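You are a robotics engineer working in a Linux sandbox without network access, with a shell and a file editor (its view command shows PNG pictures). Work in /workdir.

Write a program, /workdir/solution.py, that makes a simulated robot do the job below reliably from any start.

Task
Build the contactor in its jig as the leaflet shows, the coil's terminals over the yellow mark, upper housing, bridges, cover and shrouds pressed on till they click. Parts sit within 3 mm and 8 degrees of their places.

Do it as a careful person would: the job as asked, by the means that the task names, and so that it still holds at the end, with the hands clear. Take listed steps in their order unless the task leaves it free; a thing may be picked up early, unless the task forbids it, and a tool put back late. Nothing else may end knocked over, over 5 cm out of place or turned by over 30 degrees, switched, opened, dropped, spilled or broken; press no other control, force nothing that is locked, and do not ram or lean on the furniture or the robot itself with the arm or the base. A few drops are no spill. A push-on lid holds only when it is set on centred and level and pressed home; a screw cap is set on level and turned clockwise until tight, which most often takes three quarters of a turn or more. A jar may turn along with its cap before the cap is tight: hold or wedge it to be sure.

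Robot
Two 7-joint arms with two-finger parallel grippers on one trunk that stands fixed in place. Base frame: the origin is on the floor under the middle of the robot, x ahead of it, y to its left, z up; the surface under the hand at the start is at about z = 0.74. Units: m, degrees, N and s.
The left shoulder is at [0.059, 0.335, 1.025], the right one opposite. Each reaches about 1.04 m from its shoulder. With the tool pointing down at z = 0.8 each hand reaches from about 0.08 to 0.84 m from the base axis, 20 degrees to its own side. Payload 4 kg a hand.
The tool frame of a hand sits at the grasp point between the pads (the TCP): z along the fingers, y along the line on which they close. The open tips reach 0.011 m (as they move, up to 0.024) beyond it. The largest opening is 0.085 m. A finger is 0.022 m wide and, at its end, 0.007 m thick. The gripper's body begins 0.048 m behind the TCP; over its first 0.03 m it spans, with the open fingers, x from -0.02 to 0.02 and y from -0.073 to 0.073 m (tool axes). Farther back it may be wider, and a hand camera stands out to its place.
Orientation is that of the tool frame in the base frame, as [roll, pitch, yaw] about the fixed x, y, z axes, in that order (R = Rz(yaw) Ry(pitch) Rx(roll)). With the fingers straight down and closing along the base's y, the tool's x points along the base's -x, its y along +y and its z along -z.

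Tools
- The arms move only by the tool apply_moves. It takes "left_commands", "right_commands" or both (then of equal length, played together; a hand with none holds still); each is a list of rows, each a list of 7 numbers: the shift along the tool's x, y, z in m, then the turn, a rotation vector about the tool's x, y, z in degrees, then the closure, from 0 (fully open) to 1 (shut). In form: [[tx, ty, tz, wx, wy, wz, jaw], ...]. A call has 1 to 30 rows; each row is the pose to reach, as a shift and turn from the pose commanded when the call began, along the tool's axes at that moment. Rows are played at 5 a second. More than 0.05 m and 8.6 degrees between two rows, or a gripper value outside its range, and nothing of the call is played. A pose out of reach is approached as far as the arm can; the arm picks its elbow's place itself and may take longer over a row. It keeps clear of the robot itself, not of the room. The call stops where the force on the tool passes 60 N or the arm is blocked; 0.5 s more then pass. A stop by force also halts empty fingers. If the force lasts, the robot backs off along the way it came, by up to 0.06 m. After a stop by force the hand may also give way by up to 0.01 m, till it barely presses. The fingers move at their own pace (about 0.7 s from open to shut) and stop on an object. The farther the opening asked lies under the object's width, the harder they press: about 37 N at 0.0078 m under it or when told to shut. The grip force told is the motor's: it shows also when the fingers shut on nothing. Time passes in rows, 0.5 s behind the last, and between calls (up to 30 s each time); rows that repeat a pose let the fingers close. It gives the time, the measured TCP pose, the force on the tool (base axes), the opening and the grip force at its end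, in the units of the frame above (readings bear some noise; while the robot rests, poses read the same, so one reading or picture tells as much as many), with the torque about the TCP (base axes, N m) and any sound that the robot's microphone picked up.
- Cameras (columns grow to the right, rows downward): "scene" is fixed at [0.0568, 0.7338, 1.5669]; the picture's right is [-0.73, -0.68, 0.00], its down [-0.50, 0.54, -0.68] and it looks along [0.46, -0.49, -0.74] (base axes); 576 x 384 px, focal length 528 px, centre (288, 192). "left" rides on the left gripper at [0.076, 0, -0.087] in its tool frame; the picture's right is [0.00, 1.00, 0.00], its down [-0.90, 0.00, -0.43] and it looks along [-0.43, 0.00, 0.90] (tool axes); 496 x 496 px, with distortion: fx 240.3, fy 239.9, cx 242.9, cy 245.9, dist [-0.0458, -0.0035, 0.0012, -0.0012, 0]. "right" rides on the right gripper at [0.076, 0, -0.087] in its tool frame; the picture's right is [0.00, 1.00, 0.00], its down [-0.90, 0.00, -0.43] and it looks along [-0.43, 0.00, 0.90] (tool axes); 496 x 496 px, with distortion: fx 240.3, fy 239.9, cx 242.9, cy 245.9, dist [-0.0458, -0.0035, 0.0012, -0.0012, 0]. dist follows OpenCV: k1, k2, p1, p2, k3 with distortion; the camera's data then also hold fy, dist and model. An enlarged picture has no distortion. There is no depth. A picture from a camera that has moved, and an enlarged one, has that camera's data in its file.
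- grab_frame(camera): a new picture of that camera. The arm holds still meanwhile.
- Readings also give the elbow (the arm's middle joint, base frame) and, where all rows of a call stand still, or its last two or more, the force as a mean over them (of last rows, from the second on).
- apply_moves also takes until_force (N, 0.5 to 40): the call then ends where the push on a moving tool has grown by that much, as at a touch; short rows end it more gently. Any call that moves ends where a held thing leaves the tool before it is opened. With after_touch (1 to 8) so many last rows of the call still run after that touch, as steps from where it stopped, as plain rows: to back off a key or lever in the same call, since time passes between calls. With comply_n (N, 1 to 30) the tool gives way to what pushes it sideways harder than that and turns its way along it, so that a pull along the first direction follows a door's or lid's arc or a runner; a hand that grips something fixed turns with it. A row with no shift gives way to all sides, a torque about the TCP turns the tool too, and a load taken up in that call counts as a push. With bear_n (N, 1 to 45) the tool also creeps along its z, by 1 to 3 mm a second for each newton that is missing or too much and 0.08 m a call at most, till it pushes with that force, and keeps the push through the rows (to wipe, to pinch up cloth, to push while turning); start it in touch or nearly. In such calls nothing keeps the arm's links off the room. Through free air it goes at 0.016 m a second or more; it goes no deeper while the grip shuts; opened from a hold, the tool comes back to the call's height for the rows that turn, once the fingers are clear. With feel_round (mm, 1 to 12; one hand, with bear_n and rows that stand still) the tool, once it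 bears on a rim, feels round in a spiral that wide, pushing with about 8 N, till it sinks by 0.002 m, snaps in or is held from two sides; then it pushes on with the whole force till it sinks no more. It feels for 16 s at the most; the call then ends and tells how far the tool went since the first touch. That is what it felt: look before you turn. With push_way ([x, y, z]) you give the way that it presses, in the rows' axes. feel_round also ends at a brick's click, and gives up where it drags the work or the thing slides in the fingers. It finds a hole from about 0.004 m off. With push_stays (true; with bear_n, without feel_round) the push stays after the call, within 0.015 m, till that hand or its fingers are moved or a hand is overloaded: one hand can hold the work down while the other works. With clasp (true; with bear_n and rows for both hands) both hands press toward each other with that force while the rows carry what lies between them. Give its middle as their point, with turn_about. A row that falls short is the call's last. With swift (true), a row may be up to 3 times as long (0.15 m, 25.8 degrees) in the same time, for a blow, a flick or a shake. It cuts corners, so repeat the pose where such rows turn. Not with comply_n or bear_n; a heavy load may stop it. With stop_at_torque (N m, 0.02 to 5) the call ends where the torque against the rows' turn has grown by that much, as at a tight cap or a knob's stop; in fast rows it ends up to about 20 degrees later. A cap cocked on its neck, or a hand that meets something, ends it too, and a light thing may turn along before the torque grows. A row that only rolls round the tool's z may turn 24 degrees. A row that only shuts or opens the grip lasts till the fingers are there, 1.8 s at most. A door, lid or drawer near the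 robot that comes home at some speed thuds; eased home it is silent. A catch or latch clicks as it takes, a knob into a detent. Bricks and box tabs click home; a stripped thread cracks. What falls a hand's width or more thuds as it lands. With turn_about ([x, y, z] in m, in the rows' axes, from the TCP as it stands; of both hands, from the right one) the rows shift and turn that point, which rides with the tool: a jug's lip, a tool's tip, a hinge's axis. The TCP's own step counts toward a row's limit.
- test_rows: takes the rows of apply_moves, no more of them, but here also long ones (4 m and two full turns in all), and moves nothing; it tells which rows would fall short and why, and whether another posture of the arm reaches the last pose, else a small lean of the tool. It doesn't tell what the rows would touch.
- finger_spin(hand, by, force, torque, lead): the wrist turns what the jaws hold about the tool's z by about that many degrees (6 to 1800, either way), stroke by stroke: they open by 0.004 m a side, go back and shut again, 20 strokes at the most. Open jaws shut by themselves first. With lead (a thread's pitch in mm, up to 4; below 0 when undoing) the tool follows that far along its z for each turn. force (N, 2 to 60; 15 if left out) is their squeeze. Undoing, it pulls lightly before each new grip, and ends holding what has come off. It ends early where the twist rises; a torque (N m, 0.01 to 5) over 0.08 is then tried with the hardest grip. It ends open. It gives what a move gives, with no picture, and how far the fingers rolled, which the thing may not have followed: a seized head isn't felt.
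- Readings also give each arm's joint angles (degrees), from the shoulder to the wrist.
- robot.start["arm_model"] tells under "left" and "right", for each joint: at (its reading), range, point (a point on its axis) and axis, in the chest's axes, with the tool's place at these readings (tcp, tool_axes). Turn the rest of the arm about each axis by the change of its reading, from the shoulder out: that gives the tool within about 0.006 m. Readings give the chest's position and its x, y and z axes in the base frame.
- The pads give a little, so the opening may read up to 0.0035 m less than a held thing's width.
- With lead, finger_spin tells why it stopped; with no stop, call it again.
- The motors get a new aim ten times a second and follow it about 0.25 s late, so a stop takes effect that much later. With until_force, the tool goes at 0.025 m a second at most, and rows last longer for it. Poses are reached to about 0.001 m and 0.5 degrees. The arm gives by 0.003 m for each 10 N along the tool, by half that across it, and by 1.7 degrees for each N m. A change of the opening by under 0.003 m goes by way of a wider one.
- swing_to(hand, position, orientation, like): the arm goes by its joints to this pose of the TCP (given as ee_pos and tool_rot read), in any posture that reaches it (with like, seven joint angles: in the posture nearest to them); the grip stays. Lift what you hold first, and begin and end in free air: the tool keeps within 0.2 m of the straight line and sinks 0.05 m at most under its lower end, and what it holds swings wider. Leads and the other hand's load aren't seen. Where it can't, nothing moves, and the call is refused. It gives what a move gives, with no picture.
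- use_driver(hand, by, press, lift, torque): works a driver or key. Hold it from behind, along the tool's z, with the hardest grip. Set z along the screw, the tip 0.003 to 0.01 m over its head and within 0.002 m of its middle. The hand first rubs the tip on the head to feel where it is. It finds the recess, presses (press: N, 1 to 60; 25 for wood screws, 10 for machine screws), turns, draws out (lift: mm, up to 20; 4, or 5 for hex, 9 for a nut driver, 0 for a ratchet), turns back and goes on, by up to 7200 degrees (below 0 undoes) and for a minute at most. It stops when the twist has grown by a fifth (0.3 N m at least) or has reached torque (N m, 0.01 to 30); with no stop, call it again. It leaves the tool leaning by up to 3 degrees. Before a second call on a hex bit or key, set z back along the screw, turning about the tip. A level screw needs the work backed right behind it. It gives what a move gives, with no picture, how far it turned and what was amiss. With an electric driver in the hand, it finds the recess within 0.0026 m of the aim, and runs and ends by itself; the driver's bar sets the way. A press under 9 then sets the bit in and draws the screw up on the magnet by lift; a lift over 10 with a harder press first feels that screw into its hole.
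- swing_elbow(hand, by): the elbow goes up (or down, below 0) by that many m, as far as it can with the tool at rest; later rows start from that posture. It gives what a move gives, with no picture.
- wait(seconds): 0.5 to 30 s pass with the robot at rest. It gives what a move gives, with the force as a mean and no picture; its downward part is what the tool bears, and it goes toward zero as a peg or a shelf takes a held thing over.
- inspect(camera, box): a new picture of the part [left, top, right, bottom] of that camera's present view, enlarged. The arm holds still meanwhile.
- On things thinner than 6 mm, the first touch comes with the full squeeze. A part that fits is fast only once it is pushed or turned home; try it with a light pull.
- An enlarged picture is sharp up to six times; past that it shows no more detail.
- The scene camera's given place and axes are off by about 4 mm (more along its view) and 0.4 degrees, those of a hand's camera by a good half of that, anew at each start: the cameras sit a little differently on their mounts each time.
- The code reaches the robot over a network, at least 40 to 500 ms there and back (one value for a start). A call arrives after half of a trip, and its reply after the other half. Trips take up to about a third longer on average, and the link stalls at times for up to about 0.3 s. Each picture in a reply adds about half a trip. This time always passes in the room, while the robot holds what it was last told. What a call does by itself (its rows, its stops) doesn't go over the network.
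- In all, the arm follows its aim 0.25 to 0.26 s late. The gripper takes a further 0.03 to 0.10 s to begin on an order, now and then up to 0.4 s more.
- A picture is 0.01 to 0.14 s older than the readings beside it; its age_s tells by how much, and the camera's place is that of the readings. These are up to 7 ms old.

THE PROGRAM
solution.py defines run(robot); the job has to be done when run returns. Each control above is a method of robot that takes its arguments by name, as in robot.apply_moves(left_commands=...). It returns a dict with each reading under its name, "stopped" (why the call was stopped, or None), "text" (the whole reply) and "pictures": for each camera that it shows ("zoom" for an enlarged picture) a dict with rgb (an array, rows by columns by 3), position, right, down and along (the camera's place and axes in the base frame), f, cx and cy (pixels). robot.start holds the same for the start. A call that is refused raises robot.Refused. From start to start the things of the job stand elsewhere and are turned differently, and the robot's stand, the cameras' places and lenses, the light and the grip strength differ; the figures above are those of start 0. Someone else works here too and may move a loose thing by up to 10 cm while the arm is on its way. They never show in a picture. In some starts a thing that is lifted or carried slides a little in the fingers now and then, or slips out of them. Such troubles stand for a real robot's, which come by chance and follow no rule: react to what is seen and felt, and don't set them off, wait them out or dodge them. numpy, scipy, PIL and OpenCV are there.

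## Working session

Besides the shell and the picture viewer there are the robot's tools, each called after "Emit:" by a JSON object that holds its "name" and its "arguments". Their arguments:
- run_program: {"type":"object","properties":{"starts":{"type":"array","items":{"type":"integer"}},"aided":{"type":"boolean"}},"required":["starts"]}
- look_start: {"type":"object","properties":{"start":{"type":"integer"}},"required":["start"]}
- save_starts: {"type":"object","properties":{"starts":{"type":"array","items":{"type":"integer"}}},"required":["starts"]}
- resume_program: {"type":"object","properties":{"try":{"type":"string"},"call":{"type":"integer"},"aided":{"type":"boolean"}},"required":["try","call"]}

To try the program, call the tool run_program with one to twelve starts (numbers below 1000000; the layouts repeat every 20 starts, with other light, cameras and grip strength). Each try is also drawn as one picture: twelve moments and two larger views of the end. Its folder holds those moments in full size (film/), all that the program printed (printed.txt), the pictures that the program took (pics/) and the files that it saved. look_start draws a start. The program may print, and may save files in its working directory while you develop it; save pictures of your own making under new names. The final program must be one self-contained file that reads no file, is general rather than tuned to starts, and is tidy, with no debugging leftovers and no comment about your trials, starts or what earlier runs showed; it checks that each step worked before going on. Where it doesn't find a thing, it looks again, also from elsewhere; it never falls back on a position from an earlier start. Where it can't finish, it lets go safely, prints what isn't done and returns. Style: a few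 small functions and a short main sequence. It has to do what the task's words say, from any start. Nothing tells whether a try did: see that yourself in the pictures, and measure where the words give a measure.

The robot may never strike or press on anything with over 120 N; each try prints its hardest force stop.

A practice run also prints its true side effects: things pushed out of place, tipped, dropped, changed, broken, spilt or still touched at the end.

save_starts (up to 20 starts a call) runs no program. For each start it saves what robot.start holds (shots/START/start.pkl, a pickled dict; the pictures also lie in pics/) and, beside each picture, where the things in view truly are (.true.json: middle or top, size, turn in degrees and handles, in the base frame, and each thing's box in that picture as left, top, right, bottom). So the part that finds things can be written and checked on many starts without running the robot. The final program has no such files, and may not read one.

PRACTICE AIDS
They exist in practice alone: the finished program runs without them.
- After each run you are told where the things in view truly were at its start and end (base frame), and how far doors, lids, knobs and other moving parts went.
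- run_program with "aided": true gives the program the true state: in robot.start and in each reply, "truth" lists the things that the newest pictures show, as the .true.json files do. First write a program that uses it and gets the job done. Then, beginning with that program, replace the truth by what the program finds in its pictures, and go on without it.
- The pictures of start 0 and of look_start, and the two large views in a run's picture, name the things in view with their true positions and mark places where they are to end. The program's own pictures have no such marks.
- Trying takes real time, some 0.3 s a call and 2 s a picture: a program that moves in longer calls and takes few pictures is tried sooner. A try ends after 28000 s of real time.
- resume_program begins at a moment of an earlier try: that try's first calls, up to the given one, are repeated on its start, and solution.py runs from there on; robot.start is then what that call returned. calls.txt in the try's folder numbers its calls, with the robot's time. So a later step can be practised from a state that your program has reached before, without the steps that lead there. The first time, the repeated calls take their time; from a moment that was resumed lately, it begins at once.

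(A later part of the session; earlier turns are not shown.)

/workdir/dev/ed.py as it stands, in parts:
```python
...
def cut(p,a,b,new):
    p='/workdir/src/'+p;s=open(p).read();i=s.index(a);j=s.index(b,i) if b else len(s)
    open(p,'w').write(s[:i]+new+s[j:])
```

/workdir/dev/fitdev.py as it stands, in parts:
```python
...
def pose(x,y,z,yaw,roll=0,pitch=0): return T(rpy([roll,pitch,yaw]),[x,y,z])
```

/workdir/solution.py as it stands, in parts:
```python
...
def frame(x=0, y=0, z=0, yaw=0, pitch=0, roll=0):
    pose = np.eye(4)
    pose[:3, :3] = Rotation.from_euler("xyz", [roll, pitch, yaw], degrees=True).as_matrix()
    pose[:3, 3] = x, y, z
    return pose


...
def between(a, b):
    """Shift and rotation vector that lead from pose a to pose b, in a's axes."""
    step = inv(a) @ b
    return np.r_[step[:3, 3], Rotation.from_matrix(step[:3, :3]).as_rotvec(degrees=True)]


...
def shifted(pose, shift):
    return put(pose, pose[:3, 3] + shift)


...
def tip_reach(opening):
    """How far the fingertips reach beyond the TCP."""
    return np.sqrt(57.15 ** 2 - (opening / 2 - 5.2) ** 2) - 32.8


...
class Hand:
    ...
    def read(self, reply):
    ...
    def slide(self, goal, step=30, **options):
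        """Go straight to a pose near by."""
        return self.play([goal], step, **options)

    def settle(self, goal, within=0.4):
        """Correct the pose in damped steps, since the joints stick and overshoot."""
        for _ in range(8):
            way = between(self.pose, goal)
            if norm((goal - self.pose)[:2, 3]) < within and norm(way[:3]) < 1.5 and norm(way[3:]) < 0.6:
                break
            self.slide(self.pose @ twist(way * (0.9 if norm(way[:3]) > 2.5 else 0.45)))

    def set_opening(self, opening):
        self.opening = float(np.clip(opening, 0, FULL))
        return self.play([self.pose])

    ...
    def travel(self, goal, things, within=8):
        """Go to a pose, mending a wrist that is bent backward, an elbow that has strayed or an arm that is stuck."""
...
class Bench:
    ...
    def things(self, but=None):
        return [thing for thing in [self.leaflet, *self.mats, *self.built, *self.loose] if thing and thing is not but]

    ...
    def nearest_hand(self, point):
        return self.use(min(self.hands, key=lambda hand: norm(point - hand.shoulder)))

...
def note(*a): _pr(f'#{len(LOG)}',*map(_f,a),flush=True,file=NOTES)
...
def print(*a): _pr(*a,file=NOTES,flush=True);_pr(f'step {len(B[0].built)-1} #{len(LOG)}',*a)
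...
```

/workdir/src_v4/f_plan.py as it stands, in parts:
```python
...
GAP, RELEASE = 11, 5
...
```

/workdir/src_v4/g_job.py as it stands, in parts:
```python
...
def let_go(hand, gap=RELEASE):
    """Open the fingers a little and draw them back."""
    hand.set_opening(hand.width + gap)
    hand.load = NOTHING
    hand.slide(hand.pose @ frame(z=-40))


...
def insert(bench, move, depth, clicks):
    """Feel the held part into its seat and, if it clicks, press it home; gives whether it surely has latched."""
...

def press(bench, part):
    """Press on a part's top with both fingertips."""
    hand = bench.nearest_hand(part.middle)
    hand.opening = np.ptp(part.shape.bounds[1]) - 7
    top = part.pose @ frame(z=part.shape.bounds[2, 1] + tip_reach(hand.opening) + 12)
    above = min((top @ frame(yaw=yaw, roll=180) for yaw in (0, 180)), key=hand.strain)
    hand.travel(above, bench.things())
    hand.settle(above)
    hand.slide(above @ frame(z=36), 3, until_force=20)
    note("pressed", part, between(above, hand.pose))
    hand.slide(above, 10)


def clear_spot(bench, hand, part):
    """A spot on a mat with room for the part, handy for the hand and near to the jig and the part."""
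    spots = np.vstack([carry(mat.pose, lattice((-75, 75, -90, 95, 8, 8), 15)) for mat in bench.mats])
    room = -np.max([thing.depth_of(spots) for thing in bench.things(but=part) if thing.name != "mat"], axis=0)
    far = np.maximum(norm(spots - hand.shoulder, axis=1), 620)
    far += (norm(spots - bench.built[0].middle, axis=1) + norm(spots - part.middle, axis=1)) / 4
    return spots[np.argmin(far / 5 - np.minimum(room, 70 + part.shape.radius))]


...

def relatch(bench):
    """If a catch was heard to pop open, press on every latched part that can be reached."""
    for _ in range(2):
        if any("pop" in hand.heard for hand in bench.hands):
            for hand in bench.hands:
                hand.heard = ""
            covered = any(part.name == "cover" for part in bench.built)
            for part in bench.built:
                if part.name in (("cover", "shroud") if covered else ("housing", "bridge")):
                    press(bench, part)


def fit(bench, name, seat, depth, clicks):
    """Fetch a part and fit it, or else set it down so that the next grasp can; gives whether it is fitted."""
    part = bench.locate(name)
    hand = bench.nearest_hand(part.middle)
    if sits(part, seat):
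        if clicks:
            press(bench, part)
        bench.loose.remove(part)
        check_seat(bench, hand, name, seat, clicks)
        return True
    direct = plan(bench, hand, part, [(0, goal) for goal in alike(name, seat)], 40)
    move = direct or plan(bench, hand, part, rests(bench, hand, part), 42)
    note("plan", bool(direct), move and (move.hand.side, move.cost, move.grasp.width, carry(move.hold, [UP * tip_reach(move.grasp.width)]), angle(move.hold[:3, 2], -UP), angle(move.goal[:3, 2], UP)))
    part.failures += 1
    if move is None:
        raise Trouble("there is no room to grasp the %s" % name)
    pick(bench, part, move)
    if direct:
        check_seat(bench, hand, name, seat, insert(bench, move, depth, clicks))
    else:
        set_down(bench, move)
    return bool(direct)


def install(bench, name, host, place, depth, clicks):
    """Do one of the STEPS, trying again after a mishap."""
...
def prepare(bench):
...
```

```bash
cd /workdir; grep -h -B3 -A9 "does not go in" runs/023_start9/notes.txt runs/023_start18/notes.txt | cut -c1-190; echo ....; grep -n "down (" runs/027*/notes.txt | grep -v "(0 0)" | cut -c1-150
```

```text
#53 down (2 0) [ 2.3 -0.1 21.9 -0.3 -0.2 -0. ] [-0.2  0.2 -0.1]
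#54 in hand 45.10 0.00 0.88 0.88
#54 down (-2 0) [-0.8 -0.2  2.   0.1  0.1 -0. ] [ 0.1 -0.1  0.1]
Trying again: the bobbin does not go in
#54 set down [-0.8 -1.   2.7  0.3  0.1 -0.3] [-0.1  0.2  0. ]
#56 yellow 135.84 0.00
#56 flat 748.00 0.42 0.40
#56 close <bobbin 1.00 (485.1 269.6 766.7) yaw 99.7 tilt 0.3> <bobbin 0.42 (484.5 269.4 763.9) yaw 99.3 tilt 0.0>
#56 plan True (left 2.68 44.10 [[ 0.  -1.1 15. ]] 0.00 0.00)
#57 last look 0.67 0.67
#57 picked 44.80 44.10 [-0.5  0.3  2.2] [-0.  -0.4 -0.4 -0.1 -0.   0.1]
#59 in hand 44.80 0.00 0.78 0.78
#59 down (0 0) [ 1.1 -0.1  0.1  0.1 -0.2 -0.1] [ 0.1 -0.5  0.6]
--
#96 down (2 0) [ 2.2 -0.2  3.5  0.1  0.1 -0.3] [-1.4 -0.7  0.8]
#97 in hand 12.60 0.20 0.67 0.67
#97 down (-2 0) [-1.1 -0.1  3.5 -0.   0.1  0.2] [-0.9 -0.3  0.4]
Trying again: the contact does not go in
#97 set down [-1.3  0.6 -0.2 -0.2  0.4  0. ] [-2.   0.   0.3]
#99 flat 748.00 0.46 0.48
#99 close <contact 1.00 (540.2 -234.2 754.9) yaw 20.0 tilt 0.4> <contact 0.46 (541.7 -233.9 755.2) yaw 21.3 tilt 0.0>
#99 plan True (right 12.09 11.80 [[-3.   0.   9.3]] 0.00 0.00)
#100 last look 0.69 0.44
#100 picked 12.90 11.80 [-0.9  0.6 -0.3] [ 0.2  0.1 -1.2 -0.2 -0.   0.1]
#102 in hand 12.90 0.00 0.53 0.53
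#102 down (0 0) [ 0.7 -0.4  4.2  0.1  0.   0.2] [-0.9  0.8  0.9]
#103 in hand 12.90 0.00 0.51 0.51
....
runs/027_start0/notes.txt:72:#84 down (0 1) [ 0.1  0.7  4.5  0.2 -0.1  0.1] [-0.1 -0.1 -0.3]
runs/027_start0/notes.txt:74:#85 down (0 -1) [-0.  -0.7  2.4  0.2  0.1  0. ] [ 0.8  1.2 -0.6]
runs/027_start0/notes.txt:76:#86 down (1 0) [-1.1  0.3 -0.   0.1  0.1  0. ] [0.4 0.1 0.8]
runs/027_start11/notes.txt:58:#70 down (0 1) [-0.2  0.2  0.8 -0.4 -0.2 -0.4] [-0.5  0.1  0.4]
runs/027_start14/notes.txt:30:#49 down (0 1) [-0.  -1.1 -0.1  0.   0.1 -0.2] [-0.2  0.   2.9]
runs/027_start14/notes.txt:202:#159 down (0 1) [ 0.5 -0.6  4.2  0.  -0.   0. ] [-0.4 -0.7  0.3]
runs/027_start14/notes.txt:205:#160 down (0 -1) [-0.5  0.8 -1.   0.3  0.3  0. ] [-0.3 -1.6  3.8]
runs/027_start2/notes.txt:77:#84 down (0 1) [ 0.1 -0.7 -0.4 -0.1 -0.4 -0.2] [-0.2  1.   0.7]
runs/027_start2/notes.txt:115:#110 down (0 1) [-0.5  0.4 -0.1  0.1 -0.1  0.4] [0.2 0.  0.5]
runs/027_start2/notes.txt:128:#118 down (0 1) [ 0.3  0.4 -0.3  0.5  0.2 -0. ] [0.9 0.3 1.1]
runs/027_start2/notes.txt:175:#146 down (0 1) [0.2 0.4 5.6 0.3 0.3 0. ] [0.2 0.6 1.3]
runs/027_start2/notes.txt:177:#147 down (0 -1) [-1.7  0.2  5.6 -0.4  0.1  0. ] [ 0.2 -0.1  0.9]
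runs/027_start2/notes.txt:179:#148 down (1 0) [-0.1  1.6  5.6  0.2 -0.   0. ] [0.2 1.2 2.3]
runs/027_start2/notes.txt:182:#149 down (-1 0) [-0.8 -1.7 -1.4 -0.1  0.2  0.2] [-1.  -0.4  4.3]
runs/027_start3/notes.txt:127:#113 down (0 1) [-0.8 -0.5  5.  -0.  -0.   0.1] [-0.6 -0.4  3. ]
runs/027_start3/notes.txt:149:#144 down (0 1) [-0.8  0.1 -0.1  0.3 -0.2  0.1] [-0.9 -0.9  0.9]
runs/027_start3/notes.txt:193:#173 down (0 1) [ 0.9  0.5  3.1  0.1  0.2 -0.4] [-0.8 -0.6  1. ]
runs/027_start3/notes.txt:196:#174 down (0 -1) [-0.7 -0.3  1.  -0.   0.1  0.1] [0.4 0.5 1.3]
```

```bash
cd /workdir; tail -32 runs/023_start9/notes.txt | cut -c1-190; grep -l "pop" runs*/*/printed.txt runs*/*/notes.txt 2>/dev/null; grep -h -B4 -A4 "pop" runs/01*/notes.txt runs/01*/printed.txt runs/00*/printed.txt 2>/dev/null | cut -c1-260 | head -70
```

```text
#179 plan True (right 32.61 55.80 [[ 4.   0.  13.2]] 37.50 0.00)
#180 last look 0.74 1.46
#180 picked 56.20 55.80 [-0.1  0.  -0.1] [ 0.1  0.5  0.2  0.1 -0.3  0.1]
#182 in hand 56.20 0.20 0.48 0.48
#182 down (0 0) [-0.8  0.4  9.1  0.2  0.2 -0. ] [-0.4 -0.9 -1.3]
#183 in hand 56.20 0.40 0.40 0.40
#183 down (0 1) [ 0.   0.9 12.   0.2  0.2  0. ] [-0.5 -0.3  0.6]
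#184 in hand 56.20 0.20 0.49 0.49
#184 down (0 -1) [-0.7 -0.8  9.2  0.2 -0.1 -0.1] [ 0.4 -0.3 -0.3]
#185 in hand 56.20 0.20 0.42 0.42
#185 ! 1253.00 pop stopped in row 6 (right hand): the force on the tool changed by as much as was asked; the 
#185 down (1 0) [-0.6 -0.3  3.7  0.2 -0.1 -0.1] [ 0.2  0.1 -0.8]
#186 in hand 56.20 0.20 0.42 0.42
#186 ! 1266.00 snap, snap stopped in row 7 (right hand): the force on the tool changed by as much as was asked; the 
#186 down (-1 0) [ 0.3 -0.4 -0.3 -0.   0.2  0.1] [-0.6 -0.2  1. ]
#186 swung [ 0.5 -0.1 -0.4 -0.4 -0.3  0.3] -21.50
#188 placed 0.58 [-0.4 -0.4 -0.3  0.3  1.9  0.2]
#188 pressed <cover 1.00 (490.3 25.3 844.1) yaw -89.4 tilt 0.0> [ 0.2  0.2 12.9 -0.  -0.   0.1]
#188 pressed <shroud 1.00 (490.1 -10.3 837.8) yaw -89.7 tilt 0.0> [-0.1 -0.   7.   0.   0.2 -0.1]
#188 == 16 shroud 1308.70
#188 host housing 0.44 [ 0.2 -0.6 -0.   0.  -0.  -0.1]
#190 flat 740.00 0.55 0.57
#190 close <shroud 0.75 (278.0 -277.2 744.7) yaw 79.4 tilt 4.6> <shroud 0.55 (280.0 -278.1 751.3) yaw -100.7 tilt 0.0>
#190 plan True (right 21.74 55.80 [[-4.6  0.  13.3]] 22.50 0.00)
#191 last look 0.71 0.31
#191 picked 56.20 55.80 [-0.1 -0.1  0.4] [ 0.3 -0.   0.2 -0.   0.1 -0.4]
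#193 in hand 56.20 0.20 0.49 0.49
#193 ! 1344.10 snap stopped in row 7 (right hand): the force on the tool changed by as much as was asked; the 
#193 down (0 0) [-0.4  0.3  0.1  0.1  0.1 -0. ] [1.  1.1 0.1]
#195 placed 0.51 [-2.   0.7 -0.3  1.   4.7 -0.2]
The contactor is built.
#195 real 2150.43 cpu 190.08 MB 731
runs/014_start2/notes.txt
runs/017_start10/notes.txt
runs/017_start11/notes.txt
runs/017_start12/notes.txt
runs/023_start9/notes.txt
runs/027_start2/notes.txt
#142 down (0 1) [-0.2  0.9  7.3 -0.1 -0.   0.1] [ 0.1 -0.4 -0.1] False
#143 in hand 56.10 0.00 0.60 0.60
#143 ! 740.40 None stopped in row 7 (right hand): the force on the tool changed by as much as was asked; the 
#143 down (0 -1) [ 0.7 -0.9  2.1 -0.2 -0.1  0.2] [-0.6 -1.   0.1] False
#143 ! 741.90 snap, pop stopped in row 5 (right hand): the force on the tool changed by as much as was asked; the 
#143 press 12 [ 0.8 -1.1  1.  -0.1 -0.5 -0.3] [ 0.6 -2.1 -1.5] True
#145 placed 0.46 [-1.1 -0.5  0.4  0.6  5.4 -0.2]
#145 == 16 shroud 747.40
#145 host housing 0.35 [-0.1  0.2  0.  -0.   0.  -0.2]
--
#189 picked 11.90 12.00 [ 0.2 -0.7  0.1] [ 0.4 -0.4  0.6  0.   0.   0.4]
#191 in hand 11.90 0.00 0.50 0.50
#191 down (0 0) [ 0.3 -1.2  1.9  0.2 -0.2 -0.1] [-1.  -0.4  0.4]
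#191 press 12 [ 0.  -1.   1.9 -0.5  0.1 -0.3] [-0.5 -0.3  1.6]
#191 ! 1001.00 snap, pop stopped in row 8 (right hand): the force on the tool changed by as much as was asked; the 
#191 press 22 [ 1.  -0.8 -1.  -0.2 -0.   0.1] [-0.3  0.1  0.5]
#193 placed 0.60 [-0.3 -0.6 -1.   0.5  0.3  0.5]
#193 ! 1028.50 snap stopped in row 13 (left hand): the force on the tool changed by as much as was asked; the 
#193 pressed <housing 1.00 (640.2 25.0 816.6) yaw -91.3 tilt 0.0> [ 0.9 -0.3 17.9 -0.  -0.1 -0.2]
--
#160 picked 56.00 55.80 [ 0.4  0.1 -0.2] [-0.1  0.2 -0.2 -0.   0.1  0.2]
#162 in hand 56.00 0.00 0.71 0.71
#162 down (0 0) [-0.6  1.  12.9 -0.2  0.2  0.2] [-0.6  0.2  0.3]
#163 in hand 56.00 0.00 0.72 0.72
#163 ! 906.40 snap, pop stopped in row 7 (right hand): the force on the tool changed by as much as was asked; the 
#163 down (0 1) [ 0.2  0.8  0.5  0.  -0.1  0.1] [ 0.  -0.3  0. ]
#165 placed 0.55 [ 3.   1.2 -0.9  1.4 -9.   0.1]
#165 pressed <cover 1.00 (640.8 -25.0 844.1) yaw -89.6 tilt 0.0> [-1.   0.3 13.  -0.   0.  -0. ]
#165 pressed <shroud 1.00 (640.9 -60.4 837.7) yaw -89.7 tilt 0.0> [ 0.2  1.2  7.2  0.   0.5 -0.2]
--
#224 down (0 -1) [ 0.5 -1.3  6.2 -0.3 -0.   0.1] [ 0.6 -0.7 -1. ]
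#225 in hand 55.80 0.00 0.46 0.46
#225 down (1 0) [ 0.6  0.2  5.7 -0.3 -0.1 -0.2] [-0.5 -0.2 -1.5]
#226 in hand 55.80 0.00 0.50 0.50
#226 ! 1177.50 pop stopped in row 4 (right hand): the force on the tool changed by as much as was asked; the 
#226 down (-1 0) [ 0.6 -0.2 14.1  0.  -0.  -0.3] [-0.7  0.5  1.4]
#227 in hand 55.80 0.00 0.50 0.50
#227 ! 1186.50 snap stopped in row 6 (right hand): the force on the tool changed by as much as was asked; the 
#227 down (2 0) [-1.9 -0.5  9.2  0.   0.2  0.1] [ 0.2 -1.3  1.4]
```

```bash
cd /workdir; grep -h -A3 -B1 "== 1[56]" /dev/null; for f in runs/02[237]*/notes.txt; do echo $f; awk '/== 15/{p=1} p&&/plan|!|down \(|press|placed/' $f | cut -c1-100 | tr '\n' '|' | sed 's/stopped in row[^|]*//g; s/#[0-9]* //g'; echo; done
```

```text
runs/022_start10/notes.txt
plan True (right 12.58 55.80 [[ 5.5  0.  13.6]] 7.50 0.00)|down (0 0) [ 0.   1.7 12.7  0.1 -0.3  0. ] [-1.2 -0.4  1. ]|! 947.60 snap |down (0 1) [-0.6  0.5  0.   0.2  0.1  0. ] [-1.2  0.2  0. ]|placed 0.55 [-0.4  0.1 -1.3 -0.7  2.6 -0.2]|plan True (right 37.79 55.80 [[15.3  0.  17.6]] 37.50 0.00)|! 991.50 snap |down (0 0) [0.2 0.2 0.3 0.1 0.  0.1] [-0.1  0.6  0.6]|placed 0.50 [  4.7   0.2  -0.3   0.1 -13.4   0.2]|
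runs/022_start12/notes.txt
plan True (left 7.84 55.80 [[-6.  0. 11.]] 0.00 0.00)|! 750.90 snap |down (0 0) [-0.4 -0.  -0.2 -0.1  0.3 -0.1] [-0.1  0.5  0.4]|placed 0.63 [-1.   0.4  1.   0.3  2.8 -0.1]|plan True (right 25.34 55.80 [[-12.9   0.   13.5]] 30.00 0.00)|down (0 0) [ 0.8  0.8 10.1  0.2 -0.1 -0.5] [0.7 0.  0.8]|! 796.80 snap |down (0 1) [-0.4 -0.3 -0.1  0.1  0.   0.2] [0.9 0.4 1. ]|placed 0.58 [ 1.5 -0.2 -0.3  0.1 -5.  -0. ]|
runs/022_start15/notes.txt
plan True (right 10.60 55.80 [[ 6.  0. 11.]] 0.00 0.00)|! 989.00 snap |down (0 0) [-0.3  0.5  0.4  0.1  0.3  0.1] [ 0.4 -1.5  0. ]|placed 0.48 [-0.2 -0.2 -0.1 -0.9  3.4 -0.7]|plan True (right 8.06 55.80 [[ 6.  0. 11.]] 0.00 0.00)|! 1028.50 snap |down (0 0) [ 0.5 -0.  -0.3 -0.1 -0.   0.1] [-0.3 -0.5  1.8]|placed 0.55 [  3.4  -0.1   0.    1.  -10.3   0.3]|
runs/022_start16/notes.txt
plan True (right 14.04 55.80 [[ 6.   0.  13.2]] 0.00 0.00)|down (0 0) [ 0.2  1.5 12.8 -0.2  0.1  0.1] [-1.1  0.2  0.9]|! 973.30 snap |down (0 1) [-0.4  0.1  0.4  0.2  0.4  0. ] [-0.8 -1.   0.8]|placed 0.51 [-1.3 -0.6  0.2 -0.7  2.8 -0.3]|plan True (right 8.21 55.80 [[ 6.  0. 11.]] 0.00 0.00)|! 1013.50 snap |down (0 0) [-0.1 -0.3 -0.3  0.1  0.   0. ] [1.1 0.  1.2]|placed 0.54 [ 1.8  0.3 -0.6  1.  -4.7 -0.4]|
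runs/022_start19/notes.txt
plan True (right 23.70 55.80 [[ 5.3  0.  14.5]] 15.00 0.00)|down (0 0) [ 0.1  0.3 13.3 -0.  -0.1 -0.3] [-0.2 -0.5  0.6]|! 820.50 snap |down (0 1) [ 0.3 -0.5  0.4 -0.   0.5  0.1] [-0.9 -0.2  1.5]|placed 0.52 [-0.6 -0.5 -0.4 -0.6  3.6 -0.4]|plan True (right 16.51 55.80 [[-6.7  0.  13. ]] 7.50 0.00)|! 860.10 snap |down (0 0) [ 0.2 -0.2  0.9 -0.  -0.4 -0.3] [ 0.2 -0.1  0.2]|placed 0.54 [ 3.5 -0.2 -0.2  0.7 -9.7 -0.1]|
runs/022_start3/notes.txt

runs/023_start0/notes.txt

runs/023_start121/notes.txt
plan True (right 8.11 55.80 [[ 6.  0. 11.]] 0.00 0.00)|down (0 0) [-0.3 -0.4  3.9 -0.1 -0.2 -0. ] [ 0.3 -1.7 -0.2]|! 891.60 snap |down (0 1) [ 0.5  0.4  0.  -0.1 -0.   0.1] [-0.3  0.2  0. ]|placed 0.55 [-1.   0.6  0.7  0.2  2.2  0.4]|plan True (right 20.75 55.80 [[ 4.4  0.  11.2]] 15.00 0.00)|! 926.40 snap |down (0 0) [ 0.5  0.1  0.2  0.  -0.2  0.2] [-0.2 -0.3  0.2]|placed 0.55 [ 3.3 -0.2 -0.5  0.3 -8.7 -0. ]|
runs/023_start124/notes.txt
plan True (right 7.90 55.80 [[-6.  0. 11.]] 0.00 0.00)|! 814.30 snap |down (0 0) [-0.4  0.1 -0.3 -0.1 -0.   0.1] [0.6 0.2 1.1]|placed 0.51 [-1.3 -0.1 -0.5 -0.3  5.  -0.1]|plan True (right 21.46 55.80 [[-6.   0.  12.1]] 0.00 0.00)|down (0 0) [-0.3  1.  11.  -0.3  0.2  0.3] [ 0.  -0.3 -1. ]|! 861.40 snap |down (0 1) [ 0.3  0.4 -0.7 -0.1  0.2  0.1] [-1.3  0.1 -0.2]|placed 0.54 [ 2.8  0.6 -0.7  0.5 -8.6 -0. ]|
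runs/023_start17/notes.txt
plan True (left 23.59 55.80 [[ 9.9  0.  11.2]] 7.50 0.00)|plan True (left 14.05 55.80 [[ 6.8  0.  11.9]] 7.50 0.00)|! 856.60 snap |down (0 0) [ 0.6 -0.1 -0.6  0.4 -0.1 -0.2] [1.4 0.6 2.9]|placed 0.56 [-1.  -0.   0.2  0.5  3.9  0. ]|plan True (right 9.31 55.80 [[-6.  0. 11.]] 0.00 0.00)|! 899.50 snap |down (0 0) [-0.3  0.5 -0.5  0.3  0.3 -0.1] [0.6 1.3 3.4]|placed 0.52 [ 1.7  0.2 -0.9  1.  -4.8 -0.3]|
runs/023_start18/notes.txt
plan True (right 16.02 55.80 [[-6.7  0.  13. ]] 7.50 0.00)|! 918.20 snap |down (0 0) [-0.6 -0.1 -0.8  0.1  0.   0.2] [ 1.2 -0.8  3. ]|placed 0.45 [-1.5 -0.3 -0.1 -0.6  4.6 -0. ]|plan True (right 12.98 55.80 [[-6.  0. 11.]] 0.00 0.00)|! 959.40 snap |down (0 0) [-1.   0.4 -0.2  0.2  0.4 -0.1] [-0.5  2.6  3.3]|placed 0.51 [ 2.3  0.1 -0.9  0.3 -7.7 -0.2]|
runs/023_start3/notes.txt

runs/023_start9/notes.txt
plan False (right 227.08 55.80 [[ 1.   0.  14.2]] 142.50 100.74)|plan True (right 32.61 55.80 [[ 4.   0.  13.2]] 37.50 0.00)|down (0 0) [-0.8  0.4  9.1  0.2  0.2 -0. ] [-0.4 -0.9 -1.3]|down (0 1) [ 0.   0.9 12.   0.2  0.2  0. ] [-0.5 -0.3  0.6]|down (0 -1) [-0.7 -0.8  9.2  0.2 -0.1 -0.1] [ 0.4 -0.3 -0.3]|! 1253.00 pop |down (1 0) [-0.6 -0.3  3.7  0.2 -0.1 -0.1] [ 0.2  0.1 -0.8]|! 1266.00 snap, snap |down (-1 0) [ 0.3 -0.4 -0.3 -0.   0.2  0.1] [-0.6 -0.2  1. ]|placed 0.58 [-0.4 -0.4 -0.3  0.3  1.9  0.2]|pressed <cover 1.00 (490.3 25.3 844.1) yaw -89.4 tilt 0.0> [ 0.2  0.2 12.9 -0.  -0.   0.1]|pressed <shroud 1.00 (490.1 -10.3 837.8) yaw -89.7 tilt 0.0> [-0.1 -0.   7.   0.   0.2 -0.1]|plan True (right 21.74 55.80 [[-4.6  0.  13.3]] 22.50 0.00)|! 1344.10 snap |down (0 0) [-0.4  0.3  0.1  0.1  0.1 -0. ] [1.  1.1 0.1]|placed 0.51 [-2.   0.7 -0.3  1.   4.7 -0.2]|
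runs/027_start0/notes.txt
plan True (right 15.07 55.80 [[ 5.1  0.  10.4]] 7.50 0.00)|! 923.00 snap |down (0 0) [-0.1 -0.1 -0.7 -0.1 -0.3  0.1] [-0.3  0.1  1.2]|placed 0.56 [-0.6  0.  -0.8 -0.7  2.6 -0.7]|plan True (right 16.64 55.80 [[-7.2  0.  14.3]] 15.00 0.00)|! 955.10 snap |down (0 0) [ 0.3 -0.4 -0.2  0.1  0.2  0.1] [1.2 0.3 0.2]|placed 0.58 [-2.9 -0.2 -0.9 -0.2  7.8  0.4]|
runs/027_start11/notes.txt
plan True (right 7.86 55.80 [[-6.  0. 11.]] 0.00 0.00)|! 783.30 snap |down (0 0) [ 0.2  0.3 -0.3  0.1 -0.3  0.1] [0.1 0.3 0.7]|placed 0.54 [-0.9 -0.8 -0.1 -0.8  2.4 -0. ]|plan True (right 8.98 55.80 [[ 6.  0. 11.]] 0.00 0.00)|! 814.50 snap |down (0 0) [ 0.3  0.1  0.  -0.1  0.   0.2] [1.4 0.1 0.2]|placed 0.60 [-0.3  0.  -0.4  0.8 -0.4 -0.3]|
runs/027_start13/notes.txt
plan True (right 14.14 55.80 [[ 6.   0.  13.2]] 0.00 0.00)|! 896.30 snap |down (0 0) [-0.4  0.  -0.9  0.   0.1 -0.1] [ 0.  -1.2  1.3]|placed 0.48 [-1.3  0.4  0.3  0.9  4.   0.1]|plan True (right 12.18 55.80 [[-6.7  0.  13. ]] 7.50 0.00)|! 941.40 snap |down (0 0) [-0.7 -0.  -0.4 -0.  -0.1  0.1] [-2.1 -0.6  4.7]|placed 0.56 [ 3.2 -0.1 -1.1  0.2 -9.2  0.2]|
runs/027_start14/notes.txt
plan True (right 7.83 55.80 [[ 6.  0. 11.]] 0.00 0.00)|! 1190.70 snap |down (0 0) [-1.2 -0.2  0.1 -0.1 -0.   0.1] [-2.4 -0.1 -0.9]|placed 0.51 [-1.5  0.2 -0.3  0.1  5.3  0.1]|plan True (right 11.58 55.80 [[-5.1  0.  10.4]] 7.50 0.00)|! 1238.30 snap |down (0 0) [-0.4  0.3  0.4  0.1 -0.1 -0.1] [0.4 0.6 0.7]|placed 0.51 [ 2.1  0.5 -0.7  1.3 -6.5 -0.1]|
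runs/027_start2/notes.txt
plan True (right 7.83 55.80 [[ 6.  0. 11.]] 0.00 0.00)|! 833.90 snap |down (0 0) [ 0.1 -0.1 -0.2 -0.   0.3  0.1] [ 0.3 -0.2 -0.1]|placed 0.52 [-2.1 -0.1  0.4  0.2  6.6  0.1]|plan True (right 25.58 55.80 [[-5.5  0.  13.6]] 7.50 0.00)|! 874.90 snap, pop |down (0 0) [-0.8  0.4 -0.  -0.1  0.5  0.3] [-0.9  0.7  0.1]|placed 0.55 [-0.5  0.7 -0.1  0.6 -1.4  0.3]|pressed <cover 1.00 (539.7 75.3 844.1) yaw -89.9 tilt 0.0> [-0.1  0.1 14.5  0.2  0.   0.1]|pressed <shroud 1.00 (540.0 39.9 837.7) yaw -90.1 tilt 0.0> [ 0.1 -0.9  7.   0.   0.1 -0.3]|pressed <shroud 1.00 (539.8 110.6 837.7) yaw -89.9 tilt 0.0> [ 0.1 -1.3  7.1  0.   0.4 -0.2]|
runs/027_start3/notes.txt
plan True (right 9.07 55.80 [[ 6.  0. 11.]] 0.00 0.00)|! 1078.00 snap |down (0 0) [-0.5  0.3 -0.   0.1 -0.1 -0.1] [ 0.4 -0.4  0.5]|placed 0.50 [-0.4  0.1  0.  -1.   0.9 -0.9]|plan True (right 7.85 55.80 [[-6.  0. 11.]] 0.00 0.00)|! 1120.10 snap |down (0 0) [ 0.2 -0.1 -0.4  0.  -0.2  0.1] [-0.3  0.   0.3]|placed 0.66 [ 0.7 -0.2 -0.6 -0.  -2.1 -0.1]|
runs/027_start8/notes.txt
plan True (left 7.95 55.80 [[ 6.  0. 11.]] 0.00 0.00)|! 942.00 snap |down (0 0) [ 0.8  0.4 -0.5  0.1 -0.  -0.2] [-0.9  1.2  0.2]|placed 0.65 [ 0.1  0.3 -0.7  0.3  0.7 -0.2]|plan True (right 19.51 55.80 [[11.   0.  11.7]] 15.00 0.00)|plan True (right 19.51 55.80 [[-11.    0.   11.7]] 15.00 0.00)|! 1012.50 snap |down (0 0) [-0.  -0.  -0.5  0.1  0.2  0.4] [1.  0.5 0.3]|placed 0.59 [-2.8 -0.2 -1.4 -0.1  6.7  0.5]|
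```

```bash
cd /workdir; for f in runs/01[4-9]*/notes.txt runs/02[237]*/notes.txt; do s=$(grep -E '^#[0-9]+ !' $f | sed 's/stopped in.*//' | grep -o snap | wc -l); p=$(grep -E '^#[0-9]+ !' $f | sed 's/stopped in.*//'| grep -o pop | wc -l); echo "$f snap $s pop $p $(grep -c 'is built' $f) $(grep -h '! inspect' $f|wc -l)"; done | awk '$6==1 || $5>0' ; grep -hE '^#[0-9]+ !' runs/0[12]*/notes.txt | sed 's/stopped in.*//; s/^#[0-9]* ! [0-9.]* //' | sort | uniq -c | sort -rn | head -20; grep -A14 "snap, pop" runs/017_start11/notes.txt runs/014_start2/notes.txt | cut -c1-150
```

```text
runs/014_start2/notes.txt snap 8 pop 1 1 0
runs/014_start4/notes.txt snap 7 pop 0 1 0
runs/015_start0/notes.txt snap 7 pop 0 1 0
runs/015_start1/notes.txt snap 7 pop 0 1 0
runs/015_start6/notes.txt snap 7 pop 0 1 0
runs/015_start7/notes.txt snap 7 pop 0 1 0
runs/017_start10/notes.txt snap 8 pop 1 1 0
runs/017_start11/notes.txt snap 7 pop 1 1 0
runs/017_start12/notes.txt snap 7 pop 1 0 0
runs/017_start13/notes.txt snap 7 pop 0 1 0
runs/017_start14/notes.txt snap 7 pop 0 1 0
runs/017_start8/notes.txt snap 7 pop 0 1 0
runs/017_start9/notes.txt snap 7 pop 0 1 0
runs/019_start12/notes.txt snap 3 pop 0 1 0
runs/022_start10/notes.txt snap 7 pop 0 1 0
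runs/022_start12/notes.txt snap 7 pop 0 1 0
runs/022_start15/notes.txt snap 7 pop 0 1 0
runs/022_start16/notes.txt snap 7 pop 0 1 0
runs/022_start19/notes.txt snap 7 pop 0 1 0
runs/023_start121/notes.txt snap 7 pop 0 1 0
runs/023_start124/notes.txt snap 7 pop 0 1 0
runs/023_start17/notes.txt snap 7 pop 0 1 0
runs/023_start18/notes.txt snap 7 pop 0 1 0
runs/023_start9/notes.txt snap 8 pop 1 1 0
runs/027_start0/notes.txt snap 7 pop 0 1 0
runs/027_start11/notes.txt snap 7 pop 0 1 0
runs/027_start13/notes.txt snap 7 pop 0 1 0
runs/027_start14/notes.txt snap 7 pop 0 1 0
runs/027_start2/notes.txt snap 7 pop 1 1 0
runs/027_start3/notes.txt snap 7 pop 0 1 0
runs/027_start8/notes.txt snap 7 pop 0 1 0
    218 snap 
     67 None 
      4 snap, pop 
      2 pop 
      1 snap, snap 
runs/017_start11/notes.txt:#163 ! 906.40 snap, pop stopped in row 7 (right hand): the force on the tool changed by as much as was asked; the 
runs/017_start11/notes.txt-#163 down (0 1) [ 0.2  0.8  0.5  0.  -0.1  0.1] [ 0.  -0.3  0. ]
runs/017_start11/notes.txt-#165 placed 0.55 [ 3.   1.2 -0.9  1.4 -9.   0.1]
runs/017_start11/notes.txt-#165 pressed <cover 1.00 (640.8 -25.0 844.1) yaw -89.6 tilt 0.0> [-1.   0.3 13.  -0.   0.  -0. ]
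runs/017_start11/notes.txt-#165 pressed <shroud 1.00 (640.9 -60.4 837.7) yaw -89.7 tilt 0.0> [ 0.2  1.2  7.2  0.   0.5 -0.2]
runs/017_start11/notes.txt-#165 pressed <shroud 1.00 (639.9 10.5 837.7) yaw -89.6 tilt 0.0> [-1.   0.   7.   0.2  0.8 -0.1]
runs/017_start11/notes.txt-The contactor is built.
runs/017_start11/notes.txt-#165 real 1410.18 cpu 154.72
--
runs/014_start2/notes.txt:#143 ! 741.90 snap, pop stopped in row 5 (right hand): the force on the tool changed by as much as was asked; the 
runs/014_start2/notes.txt-#143 press 12 [ 0.8 -1.1  1.  -0.1 -0.5 -0.3] [ 0.6 -2.1 -1.5] True
runs/014_start2/notes.txt-#145 placed 0.46 [-1.1 -0.5  0.4  0.6  5.4 -0.2]
runs/014_start2/notes.txt-#145 == 16 shroud 747.40
runs/014_start2/notes.txt-#145 host housing 0.35 [-0.1  0.2  0.  -0.   0.  -0.2]
runs/014_start2/notes.txt-#147 close <shroud 0.74 (368.5 -165.6 752.7) yaw 165.8 tilt 8.5> <shroud 0.56 (368.7 -165.2 755.7) yaw -14.4 tilt 8.8>
runs/014_start2/notes.txt-#147 plan True (right 21.44 55.80 [[-6.4  0.  10.2]] 22.50 0.00)
runs/014_start2/notes.txt-#148 last look 0.49 0.52
runs/014_start2/notes.txt-#148 picked 56.00 55.80 [ 0.1 -0.2 -0.8] [-0.4 -0.   0.2 -0.1  0.2  0.3]
runs/014_start2/notes.txt-#150 in hand 56.00 0.00 0.69 0.69
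runs/014_start2/notes.txt-#150 ! 780.50 snap stopped in row 6 (right hand): the force on the tool changed by as much as was asked; the 
runs/014_start2/notes.txt-#150 down (0 0) [-1.1 -0.4  4.9  0.3 -0.1 -0.1] [-0.2 -0.1  1.2] True
runs/014_start2/notes.txt-#151 in hand 56.00 0.00 0.69 0.69
runs/014_start2/notes.txt-#151 ! 785.10 None stopped in row 6 (right hand): the force on the tool changed by as much as was asked; the 
runs/014_start2/notes.txt-#151 down (0 1) [-1.  -0.8  4.9  0.  -0.1  0.5] [ 0.6 -1.2  0.5] False
```

```bash
cd /workdir; python - <<'E'
import sys;sys.path.insert(0,'dev')
from ed import *
f='f_plan.py' if 'def press' in open('src/f_plan.py').read() else 'g_job.py'
print(f)
cut(f,"def press(","def clear_spot",'''def press(bench, part, force=20):
    """Press on a part's top with both fingertips, a little away from the jig's axis where the cover would be in the way."""
    hand = bench.nearest_hand(part.middle)
    hand.opening = np.ptp(part.shape.bounds[1]) - 7
    outward = -0.15 * between(part.pose, bench.built[0].pose)[0]
    top = part.pose @ frame(outward, 0, part.shape.bounds[2, 1] + tip_reach(hand.opening) + 12)
    above = min((top @ frame(yaw=yaw, roll=180) for yaw in (0, 180)), key=hand.strain)
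    hand.travel(above, bench.things())
    hand.settle(above)
    hand.slide(above @ frame(z=36), 2, until_force=force)
    note("pressed", part, force, between(above, hand.pose))
    hand.slide(above, 10)


''')
cut('g_job.py',"def relatch(","def fit(",'''def open_catches(bench):
    """How many of the fitted parts that click have not been heard to, or have been heard to pop open again."""
    heard = "".join(hand.heard for hand in bench.hands)
    return sum(clicks for *_, clicks in STEPS[:len(bench.built[1:])]) - heard.count("snap") + heard.count("pop")


def relatch(bench):
    """While a catch is open, press on those parts that click and can be reached, the newest first."""
    covered = any(part.name == "cover" for part in bench.built)
    for force, part in product((15, 30), bench.built[::-1]):
        if open_catches(bench) > 0 and part.name in (("cover", "shroud") if covered else ("housing", "bridge")):
            press(bench, part, force)


''')
E
cat > /tmp/ov.py <<'E'
STEPS=STEPS[:5]+STEPS[-3:]
def build(bench):
    prepare(bench)
    for step in STEPS:
        note("==", len(bench.built) - 1, step[0], CLOCK[0])
        install(bench, *step)
        relatch(bench)
    cover,s1,s2=bench.built[-3:]
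    def state(): 
        r=bench.robot.inspect(camera='right',box=[0,0,496,496])
        T=r['truth'];T=T['things'] if isinstance(T,dict) else T
        note('open',open_catches(bench),[(t['name'][-7:],np.array(t['centre'])*1000) for t in T if t['name'].split()[-1] in('housing','cover','shroud')])
    def probe():
        if open_catches(bench)>0:
            note('PROBE')
            for force,part in product((10,20,35),(s2,s1,cover)):
                if open_catches(bench)>0: press(bench,part,force);state()
    for force in (10,20,30,40):
        for s in s2,s1: press(bench,s,force);state();probe()
    for s in s2,s1:
        for way in ((0,1,0),(0,-1,0),(1,0,0),(-1,0,0)):
            hand=bench.nearest_hand(s.middle);hand.opening=67
            out=-np.sign(between(s.pose,bench.built[0].pose)[0])*6
            at=min((s.pose@frame(out,0,11+tip_reach(56))@frame(yaw=y,roll=180) for y in (0,180)),key=hand.strain)
            hand.travel(at@frame(z=-30),bench.things());hand.slide(at,6,until_force=6);hand.settle(at);hand.set_opening(0)
            note('grip',hand.width,way)
            hand.slide(at@frame(z=6),1,until_force=15);base=hand.pose
            for d in (1,2,3):
                hand.slide(shifted(at@frame(z=4),d*np.array(way)),1,until_force=20);note('  side',d,between(at,hand.pose),hand.force)
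                if open_catches(bench)>0: break
            hand.slide(at@frame(z=1),1);let_go(hand,GAP);state();probe()
E
./mk.sh; cat /tmp/ov.py >> solution.py
```

```text
g_job.py
```

Emit:
{"name": "run_program", "arguments": {"starts": [2,11], "aided": true}}

```text
start 2: the program ran to its end; ended at 549 s after 372 calls; force stops 0; side effects: none; picture: runs/028_start2/film.png
truly, at the start (base frame, m): magnet core middle [0.399, 0.102, 0.755], turned 126.0 degrees; blue bobbin middle [0.644, 0.477, 0.756], turned -101.0 degrees; return spring middle [0.48, 0.319, 0.754], turned 61.0 degrees; red armature middle [0.377, 0.302, 0.774], turned 126.0 degrees; fixed contact middle [0.558, 0.198, 0.755], turned 112.0 degrees; fixed contact middle [0.41, -0.025, 0.747], turned -13.0 degrees; fixed contact middle [0.555, -0.271, 0.755], turned 129.0 degrees; fixed contact middle [0.632, -0.221, 0.755], turned -72.0 degrees; fixed contact middle [0.63, 0.076, 0.747], turned 59.0 degrees; fixed contact middle [0.69, -0.263, 0.747], turned 71.0 degrees; upper housing middle [0.634, 0.369, 0.767], turned -94.0 degrees; contact bridge middle [0.359, -0.022, 0.747], turned 118.0 degrees; contact bridge middle [0.412, -0.252, 0.755], turned 123.0 degrees; contact bridge middle [0.429, -0.316, 0.751], turned -42.0 degrees; arc cover middle [0.427, 0.484, 0.755], turned 151.0 degrees; terminal shroud middle [0.534, -0.115, 0.759], turned -32.0 degrees
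truly, at the end (base frame, m): magnet core middle [0.541, 0.074, 0.77], turned 90.0 degrees; blue bobbin middle [0.539, 0.074, 0.781], turned -90.0 degrees; return spring middle [0.54, 0.074, 0.801], turned 122.0 degrees; red armature middle [0.54, 0.074, 0.815], turned 90.0 degrees; fixed contact middle [0.558, 0.198, 0.755], turned 112.0 degrees; fixed contact middle [0.41, -0.025, 0.747], turned -13.0 degrees; fixed contact middle [0.555, -0.271, 0.755], turned 129.0 degrees; fixed contact middle [0.632, -0.221, 0.755], turned -72.0 degrees; fixed contact middle [0.63, 0.076, 0.747], turned 59.0 degrees; fixed contact middle [0.69, -0.263, 0.747], turned 71.0 degrees; upper housing middle [0.541, 0.074, 0.816], turned -90.0 degrees; contact bridge middle [0.359, -0.022, 0.747], turned 118.0 degrees; contact bridge middle [0.412, -0.252, 0.755], turned 123.0 degrees; contact bridge middle [0.429, -0.316, 0.751], turned -42.0 degrees; arc cover middle [0.541, 0.074, 0.843], turned 90.0 degrees; terminal shroud middle [0.541, 0.039, 0.838], turned 90.0 degrees
step 8 #93 Stopped: the left hand was stopped (stopped in row 3 (left hand): the held thing left the tool; the commanded pose is now the measured one)
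step 8 #93 The contactor is built.

start 11: the program ran to its end; ended at 705 s after 472 calls; force stops 0; side effects: none; picture: runs/028_start11/film.png
truly, at the start (base frame, m): magnet core middle [0.504, -0.072, 0.755], turned -54.0 degrees; blue bobbin middle [0.438, 0.347, 0.756], turned -168.0 degrees; return spring middle [0.507, 0.176, 0.754], turned -61.0 degrees; red armature middle [0.517, 0.102, 0.77], turned 126.0 degrees; fixed contact middle [0.828, -0.288, 0.747], turned 104.0 degrees; fixed contact middle [0.725, -0.174, 0.755], turned -72.0 degrees; fixed contact middle [0.557, -0.102, 0.747], turned 106.0 degrees; fixed contact middle [0.687, -0.36, 0.755], turned -22.0 degrees; fixed contact middle [0.624, -0.143, 0.747], turned -98.0 degrees; fixed contact middle [0.615, -0.305, 0.755], turned -134.0 degrees; upper housing middle [0.612, 0.376, 0.766], turned -27.0 degrees; contact bridge middle [0.603, 0.113, 0.753], turned 66.0 degrees; contact bridge middle [0.454, 0.017, 0.747], turned 26.0 degrees; contact bridge middle [0.418, -0.28, 0.747], turned 43.0 degrees; arc cover middle [0.848, 0.241, 0.751], turned 68.0 degrees; terminal shroud middle [0.548, -0.206, 0.759], turned -147.0 degrees
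truly, at the end (base frame, m): magnet core middle [0.641, -0.026, 0.77], turned 90.0 degrees; blue bobbin middle [0.639, -0.025, 0.781], turned -90.0 degrees; return spring middle [0.641, -0.025, 0.801], turned -79.0 degrees; red armature middle [0.641, -0.026, 0.815], turned -90.0 degrees; fixed contact middle [0.828, -0.288, 0.747], turned 104.0 degrees; fixed contact middle [0.725, -0.174, 0.755], turned -72.0 degrees; fixed contact middle [0.557, -0.102, 0.747], turned 106.0 degrees; fixed contact middle [0.687, -0.36, 0.755], turned -22.0 degrees; fixed contact middle [0.624, -0.143, 0.747], turned -98.0 degrees; fixed contact middle [0.615, -0.305, 0.755], turned -134.0 degrees; upper housing middle [0.641, -0.025, 0.816], turned -90.0 degrees; contact bridge middle [0.603, 0.113, 0.753], turned 66.0 degrees; contact bridge middle [0.454, 0.017, 0.747], turned 26.0 degrees; contact bridge middle [0.418, -0.28, 0.747], turned 43.0 degrees; arc cover middle [0.641, -0.025, 0.843], turned 90.0 degrees; terminal shroud middle [0.641, -0.061, 0.838], turned -89.0 degrees
step 3 #68 Trying again: the armature does not go in
step 8 #104 Stopped: the left hand was stopped (stopped in row 3 (left hand): the held thing left the tool; the commanded pose is now the measured one)
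step 8 #104 The contactor is built.
```

```bash
cd /workdir; for s in 2 11; do awk '/== 7/{p=1} p' runs/028_start$s/notes.txt | sed 's/stopped in row.*//; s/<\([a-z]*\) [^>]*(\([^)]*\))[^>]*>/\1(\2)/' | grep -v "flat\|close\|swung" | cut -c1-200 | head -100; echo; done
```

```text
#85 == 7 shroud 398.70
#85 host housing 0.43 [-0.3 -0.  -0.  -0.  -0.   0.1]
#87 plan True (right 25.43 55.80 [[ 5.5  0.  13.6]] 7.50 0.00)
#88 last look 0.56 0.30
#88 picked 56.10 55.80 [-0.5 -0.2  0.1] [ 0.4  0.1  0.4  0.2 -0.   0.2]
#90 in hand 56.10 0.20 0.68 0.68
#90 down (0 0) [-0.8 -0.  10.2  0.  -0.1  0.1] [-0.7 -0.3  0.6]
#91 in hand 56.10 0.20 0.68 0.68
#91 ! 433.90 snap 
#91 down (0 1) [ 1.1 -0.1  0.2 -0.  -0.3 -0.4] [-0.3 -1.3  0.7]
#93 placed 0.52 [ 2.4  0.4 -1.   0.5 -7.4 -0.2]
#93 pressed shroud(539.7 110.5 837.7) 10 [-0.5 -0.5 12.  -0.1  0.3 -0.1]
#93 open 0 ((housing [540.  75. 817.]) (c cover [540.  75. 843.]) ( shroud [540.  40. 838.]))
#93 ! 461.10 pop 
#93 pressed shroud(539.6 39.6 837.7) 10 [-0.4 -2.  11.7 -0.2  0.1 -0.3]
#93 open 1 ((housing [540.  75. 816.]) (c cover [540.  75. 843.]) ( shroud [540.  40. 838.]))
#93 PROBE
#93 pressed shroud(539.7 110.5 837.7) 10 [-0.1 -0.  12.1 -0.1  0.2  0.1]
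#93 open 1 ((housing [540.  75. 816.]) (c cover [540.  75. 843.]) ( shroud [540.  39. 838.]))
#93 pressed shroud(539.6 39.6 837.7) 10 [-0.2 -1.  12.2 -0.1  0.1 -0.1]
#93 open 1 ((housing [540.  75. 816.]) (c cover [540.  75. 843.]) ( shroud [540.  39. 838.]))
#93 pressed cover(539.6 75.3 844.1) 10 [-0.1  0.4 13.1  0.1 -0.2  0.1]
#93 open 1 ((housing [540.  75. 816.]) (c cover [540.  75. 843.]) ( shroud [540.  39. 838.]))
#93 pressed shroud(539.7 110.5 837.7) 20 [ 0.2 -1.2 12.3 -0.1 -0.   0.3]
#93 open 1 ((housing [540.  75. 816.]) (c cover [540.  75. 843.]) ( shroud [540.  39. 838.]))
#93 pressed shroud(539.6 39.6 837.7) 20 [ 0.6 -0.7 12.1 -0.  -0.1  0. ]
#93 open 1 ((housing [540.  75. 816.]) (c cover [540.  75. 843.]) ( shroud [540.  39. 838.]))
#93 pressed cover(539.6 75.3 844.1) 20 [ 0.1 -0.6 13.2  0.1  0.3 -0.4]
#93 open 1 ((housing [541.  75. 816.]) (c cover [541.  75. 843.]) ( shroud [540.  39. 838.]))
#93 pressed shroud(539.7 110.5 837.7) 35 [-0.3 -0.9 12.1  0.1  0.2 -0.1]
#93 open 1 ((housing [541.  74. 816.]) (c cover [541.  74. 843.]) ( shroud [541.  39. 838.]))
#93 pressed shroud(539.6 39.6 837.7) 35 [ 1.  -1.3 13.3  0.2 -0.1  0. ]
#93 open 1 ((housing [541.  74. 817.]) (c cover [541.  74. 843.]) ( shroud [541.  38. 837.]))
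#93 ! 543.90 None 
#93 FELL SHORT [-33.1  -0.5  -2.3  -0.3  -0.2   0.6] [26.9 41.8 -7.4 75.9  5.6 62.3 54.5] (572.01 61.37 -61.62 -61.62) [539.6  75.3 888.1] clock: 543.9 left_ee_pos: [0.5394, 0.0422, 0.8859] left_tool_
Stopped: the left hand was stopped (
The contactor is built.
#93 real 838.25 cpu 84.02 MB 501

#97 == 7 shroud 529.80
#97 host housing 0.45 [ 0.3  0.2 -0.  -0.  -0.   0.1]
#99 plan True (right 9.22 55.80 [[ 6.  0. 11.]] 0.00 0.00)
#100 last look 0.70 0.17
#100 picked 56.10 55.80 [ 0.5  0.1 -0.3] [ 0.2 -0.1 -1.2 -0.   0.1  0.3]
#102 in hand 56.10 0.00 0.73 0.73
#102 ! 555.10 snap 
#102 down (0 0) [ 0.2  0.3 -0.5 -0.1 -0.1  0.1] [ 0.  -0.3  0.8]
#104 placed 0.58 [ 0.5 -0.1 -0.5  0.7 -2.   0. ]
#104 pressed shroud(640.0 9.9 837.8) 10 [ 0.8 -0.5 10.4  0.   0.   0.1]
#104 open 0 ((housing [640. -25. 817.]) (c cover [640. -25. 843.]) ( shroud [640. -61. 838.]))
#104 pressed shroud(640.1 -60.4 837.7) 10 [ 0.6  1.1 11.9  0.1 -0.2  0.3]
#104 open 0 ((housing [640. -25. 817.]) (c cover [640. -25. 843.]) ( shroud [640. -61. 838.]))
#104 ! 613.20 pop 
#104 pressed shroud(640.0 9.9 837.8) 20 [-0.1 -0.3 12.1 -0.   0.4  0. ]
#104 open 1 ((housing [640. -25. 816.]) (c cover [640. -25. 843.]) ( shroud [640. -60. 838.]))
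#104 PROBE
#104 pressed shroud(640.0 9.9 837.8) 10 [-0.6 -1.1 11.7 -0.1  0.2 -0.3]
#104 open 1 ((housing [640. -25. 816.]) (c cover [640. -25. 843.]) ( shroud [640. -60. 838.]))
#104 pressed shroud(640.1 -60.4 837.7) 10 [ 0.6 -0.2 12.  -0.  -0.   0.2]
#104 open 1 ((housing [641. -25. 816.]) (c cover [641. -25. 843.]) ( shroud [641. -60. 838.]))
#104 pressed cover(639.9 -25.1 844.1) 10 [-0.7  0.3 13.  -0.1 -0.   0.1]
#104 open 1 ((housing [641. -25. 816.]) (c cover [641. -25. 843.]) ( shroud [641. -60. 838.]))
#104 pressed shroud(640.0 9.9 837.8) 20 [ 1.1 -1.5 12.2  0.   0.  -0.1]
#104 open 1 ((housing [641. -25. 816.]) (c cover [641. -25. 843.]) ( shroud [641. -61. 838.]))
#104 pressed shroud(640.1 -60.4 837.7) 20 [ 2.1  0.  12.1 -0.2  0.2 -0.2]
#104 open 1 ((housing [641. -26. 816.]) (c cover [641. -26. 843.]) ( shroud [641. -61. 838.]))
#104 pressed cover(639.9 -25.1 844.1) 20 [ 0.3  1.7 13.2  0.1 -0.1  0. ]
#104 open 1 ((housing [641. -25. 816.]) (c cover [641. -25. 843.]) ( shroud [641. -61. 838.]))
#104 pressed shroud(640.0 9.9 837.8) 35 [ 1.2 -0.9 13.6 -0.   0.4  0.2]
#104 open 1 ((housing [641. -26. 816.]) (c cover [641. -26. 843.]) ( shroud [641. -61. 838.]))
#104 ! 700.10 None 
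#104 FELL SHORT [-533.1  278.  -163.3   -0.8    0.9 -117.3] [ 24.1  56.6 -12.2  47.7  11.1  77.4  53.9] (476.25 74.36 -7.21 -7.21) [ 330.  540. 1050.] clock: 700.1 left_ee_pos: [0.6318, 0.0235, 0.876]
Stopped: the left hand was stopped (
The contactor is built.
#104 real 1069.08 cpu 100.34 MB 503
```

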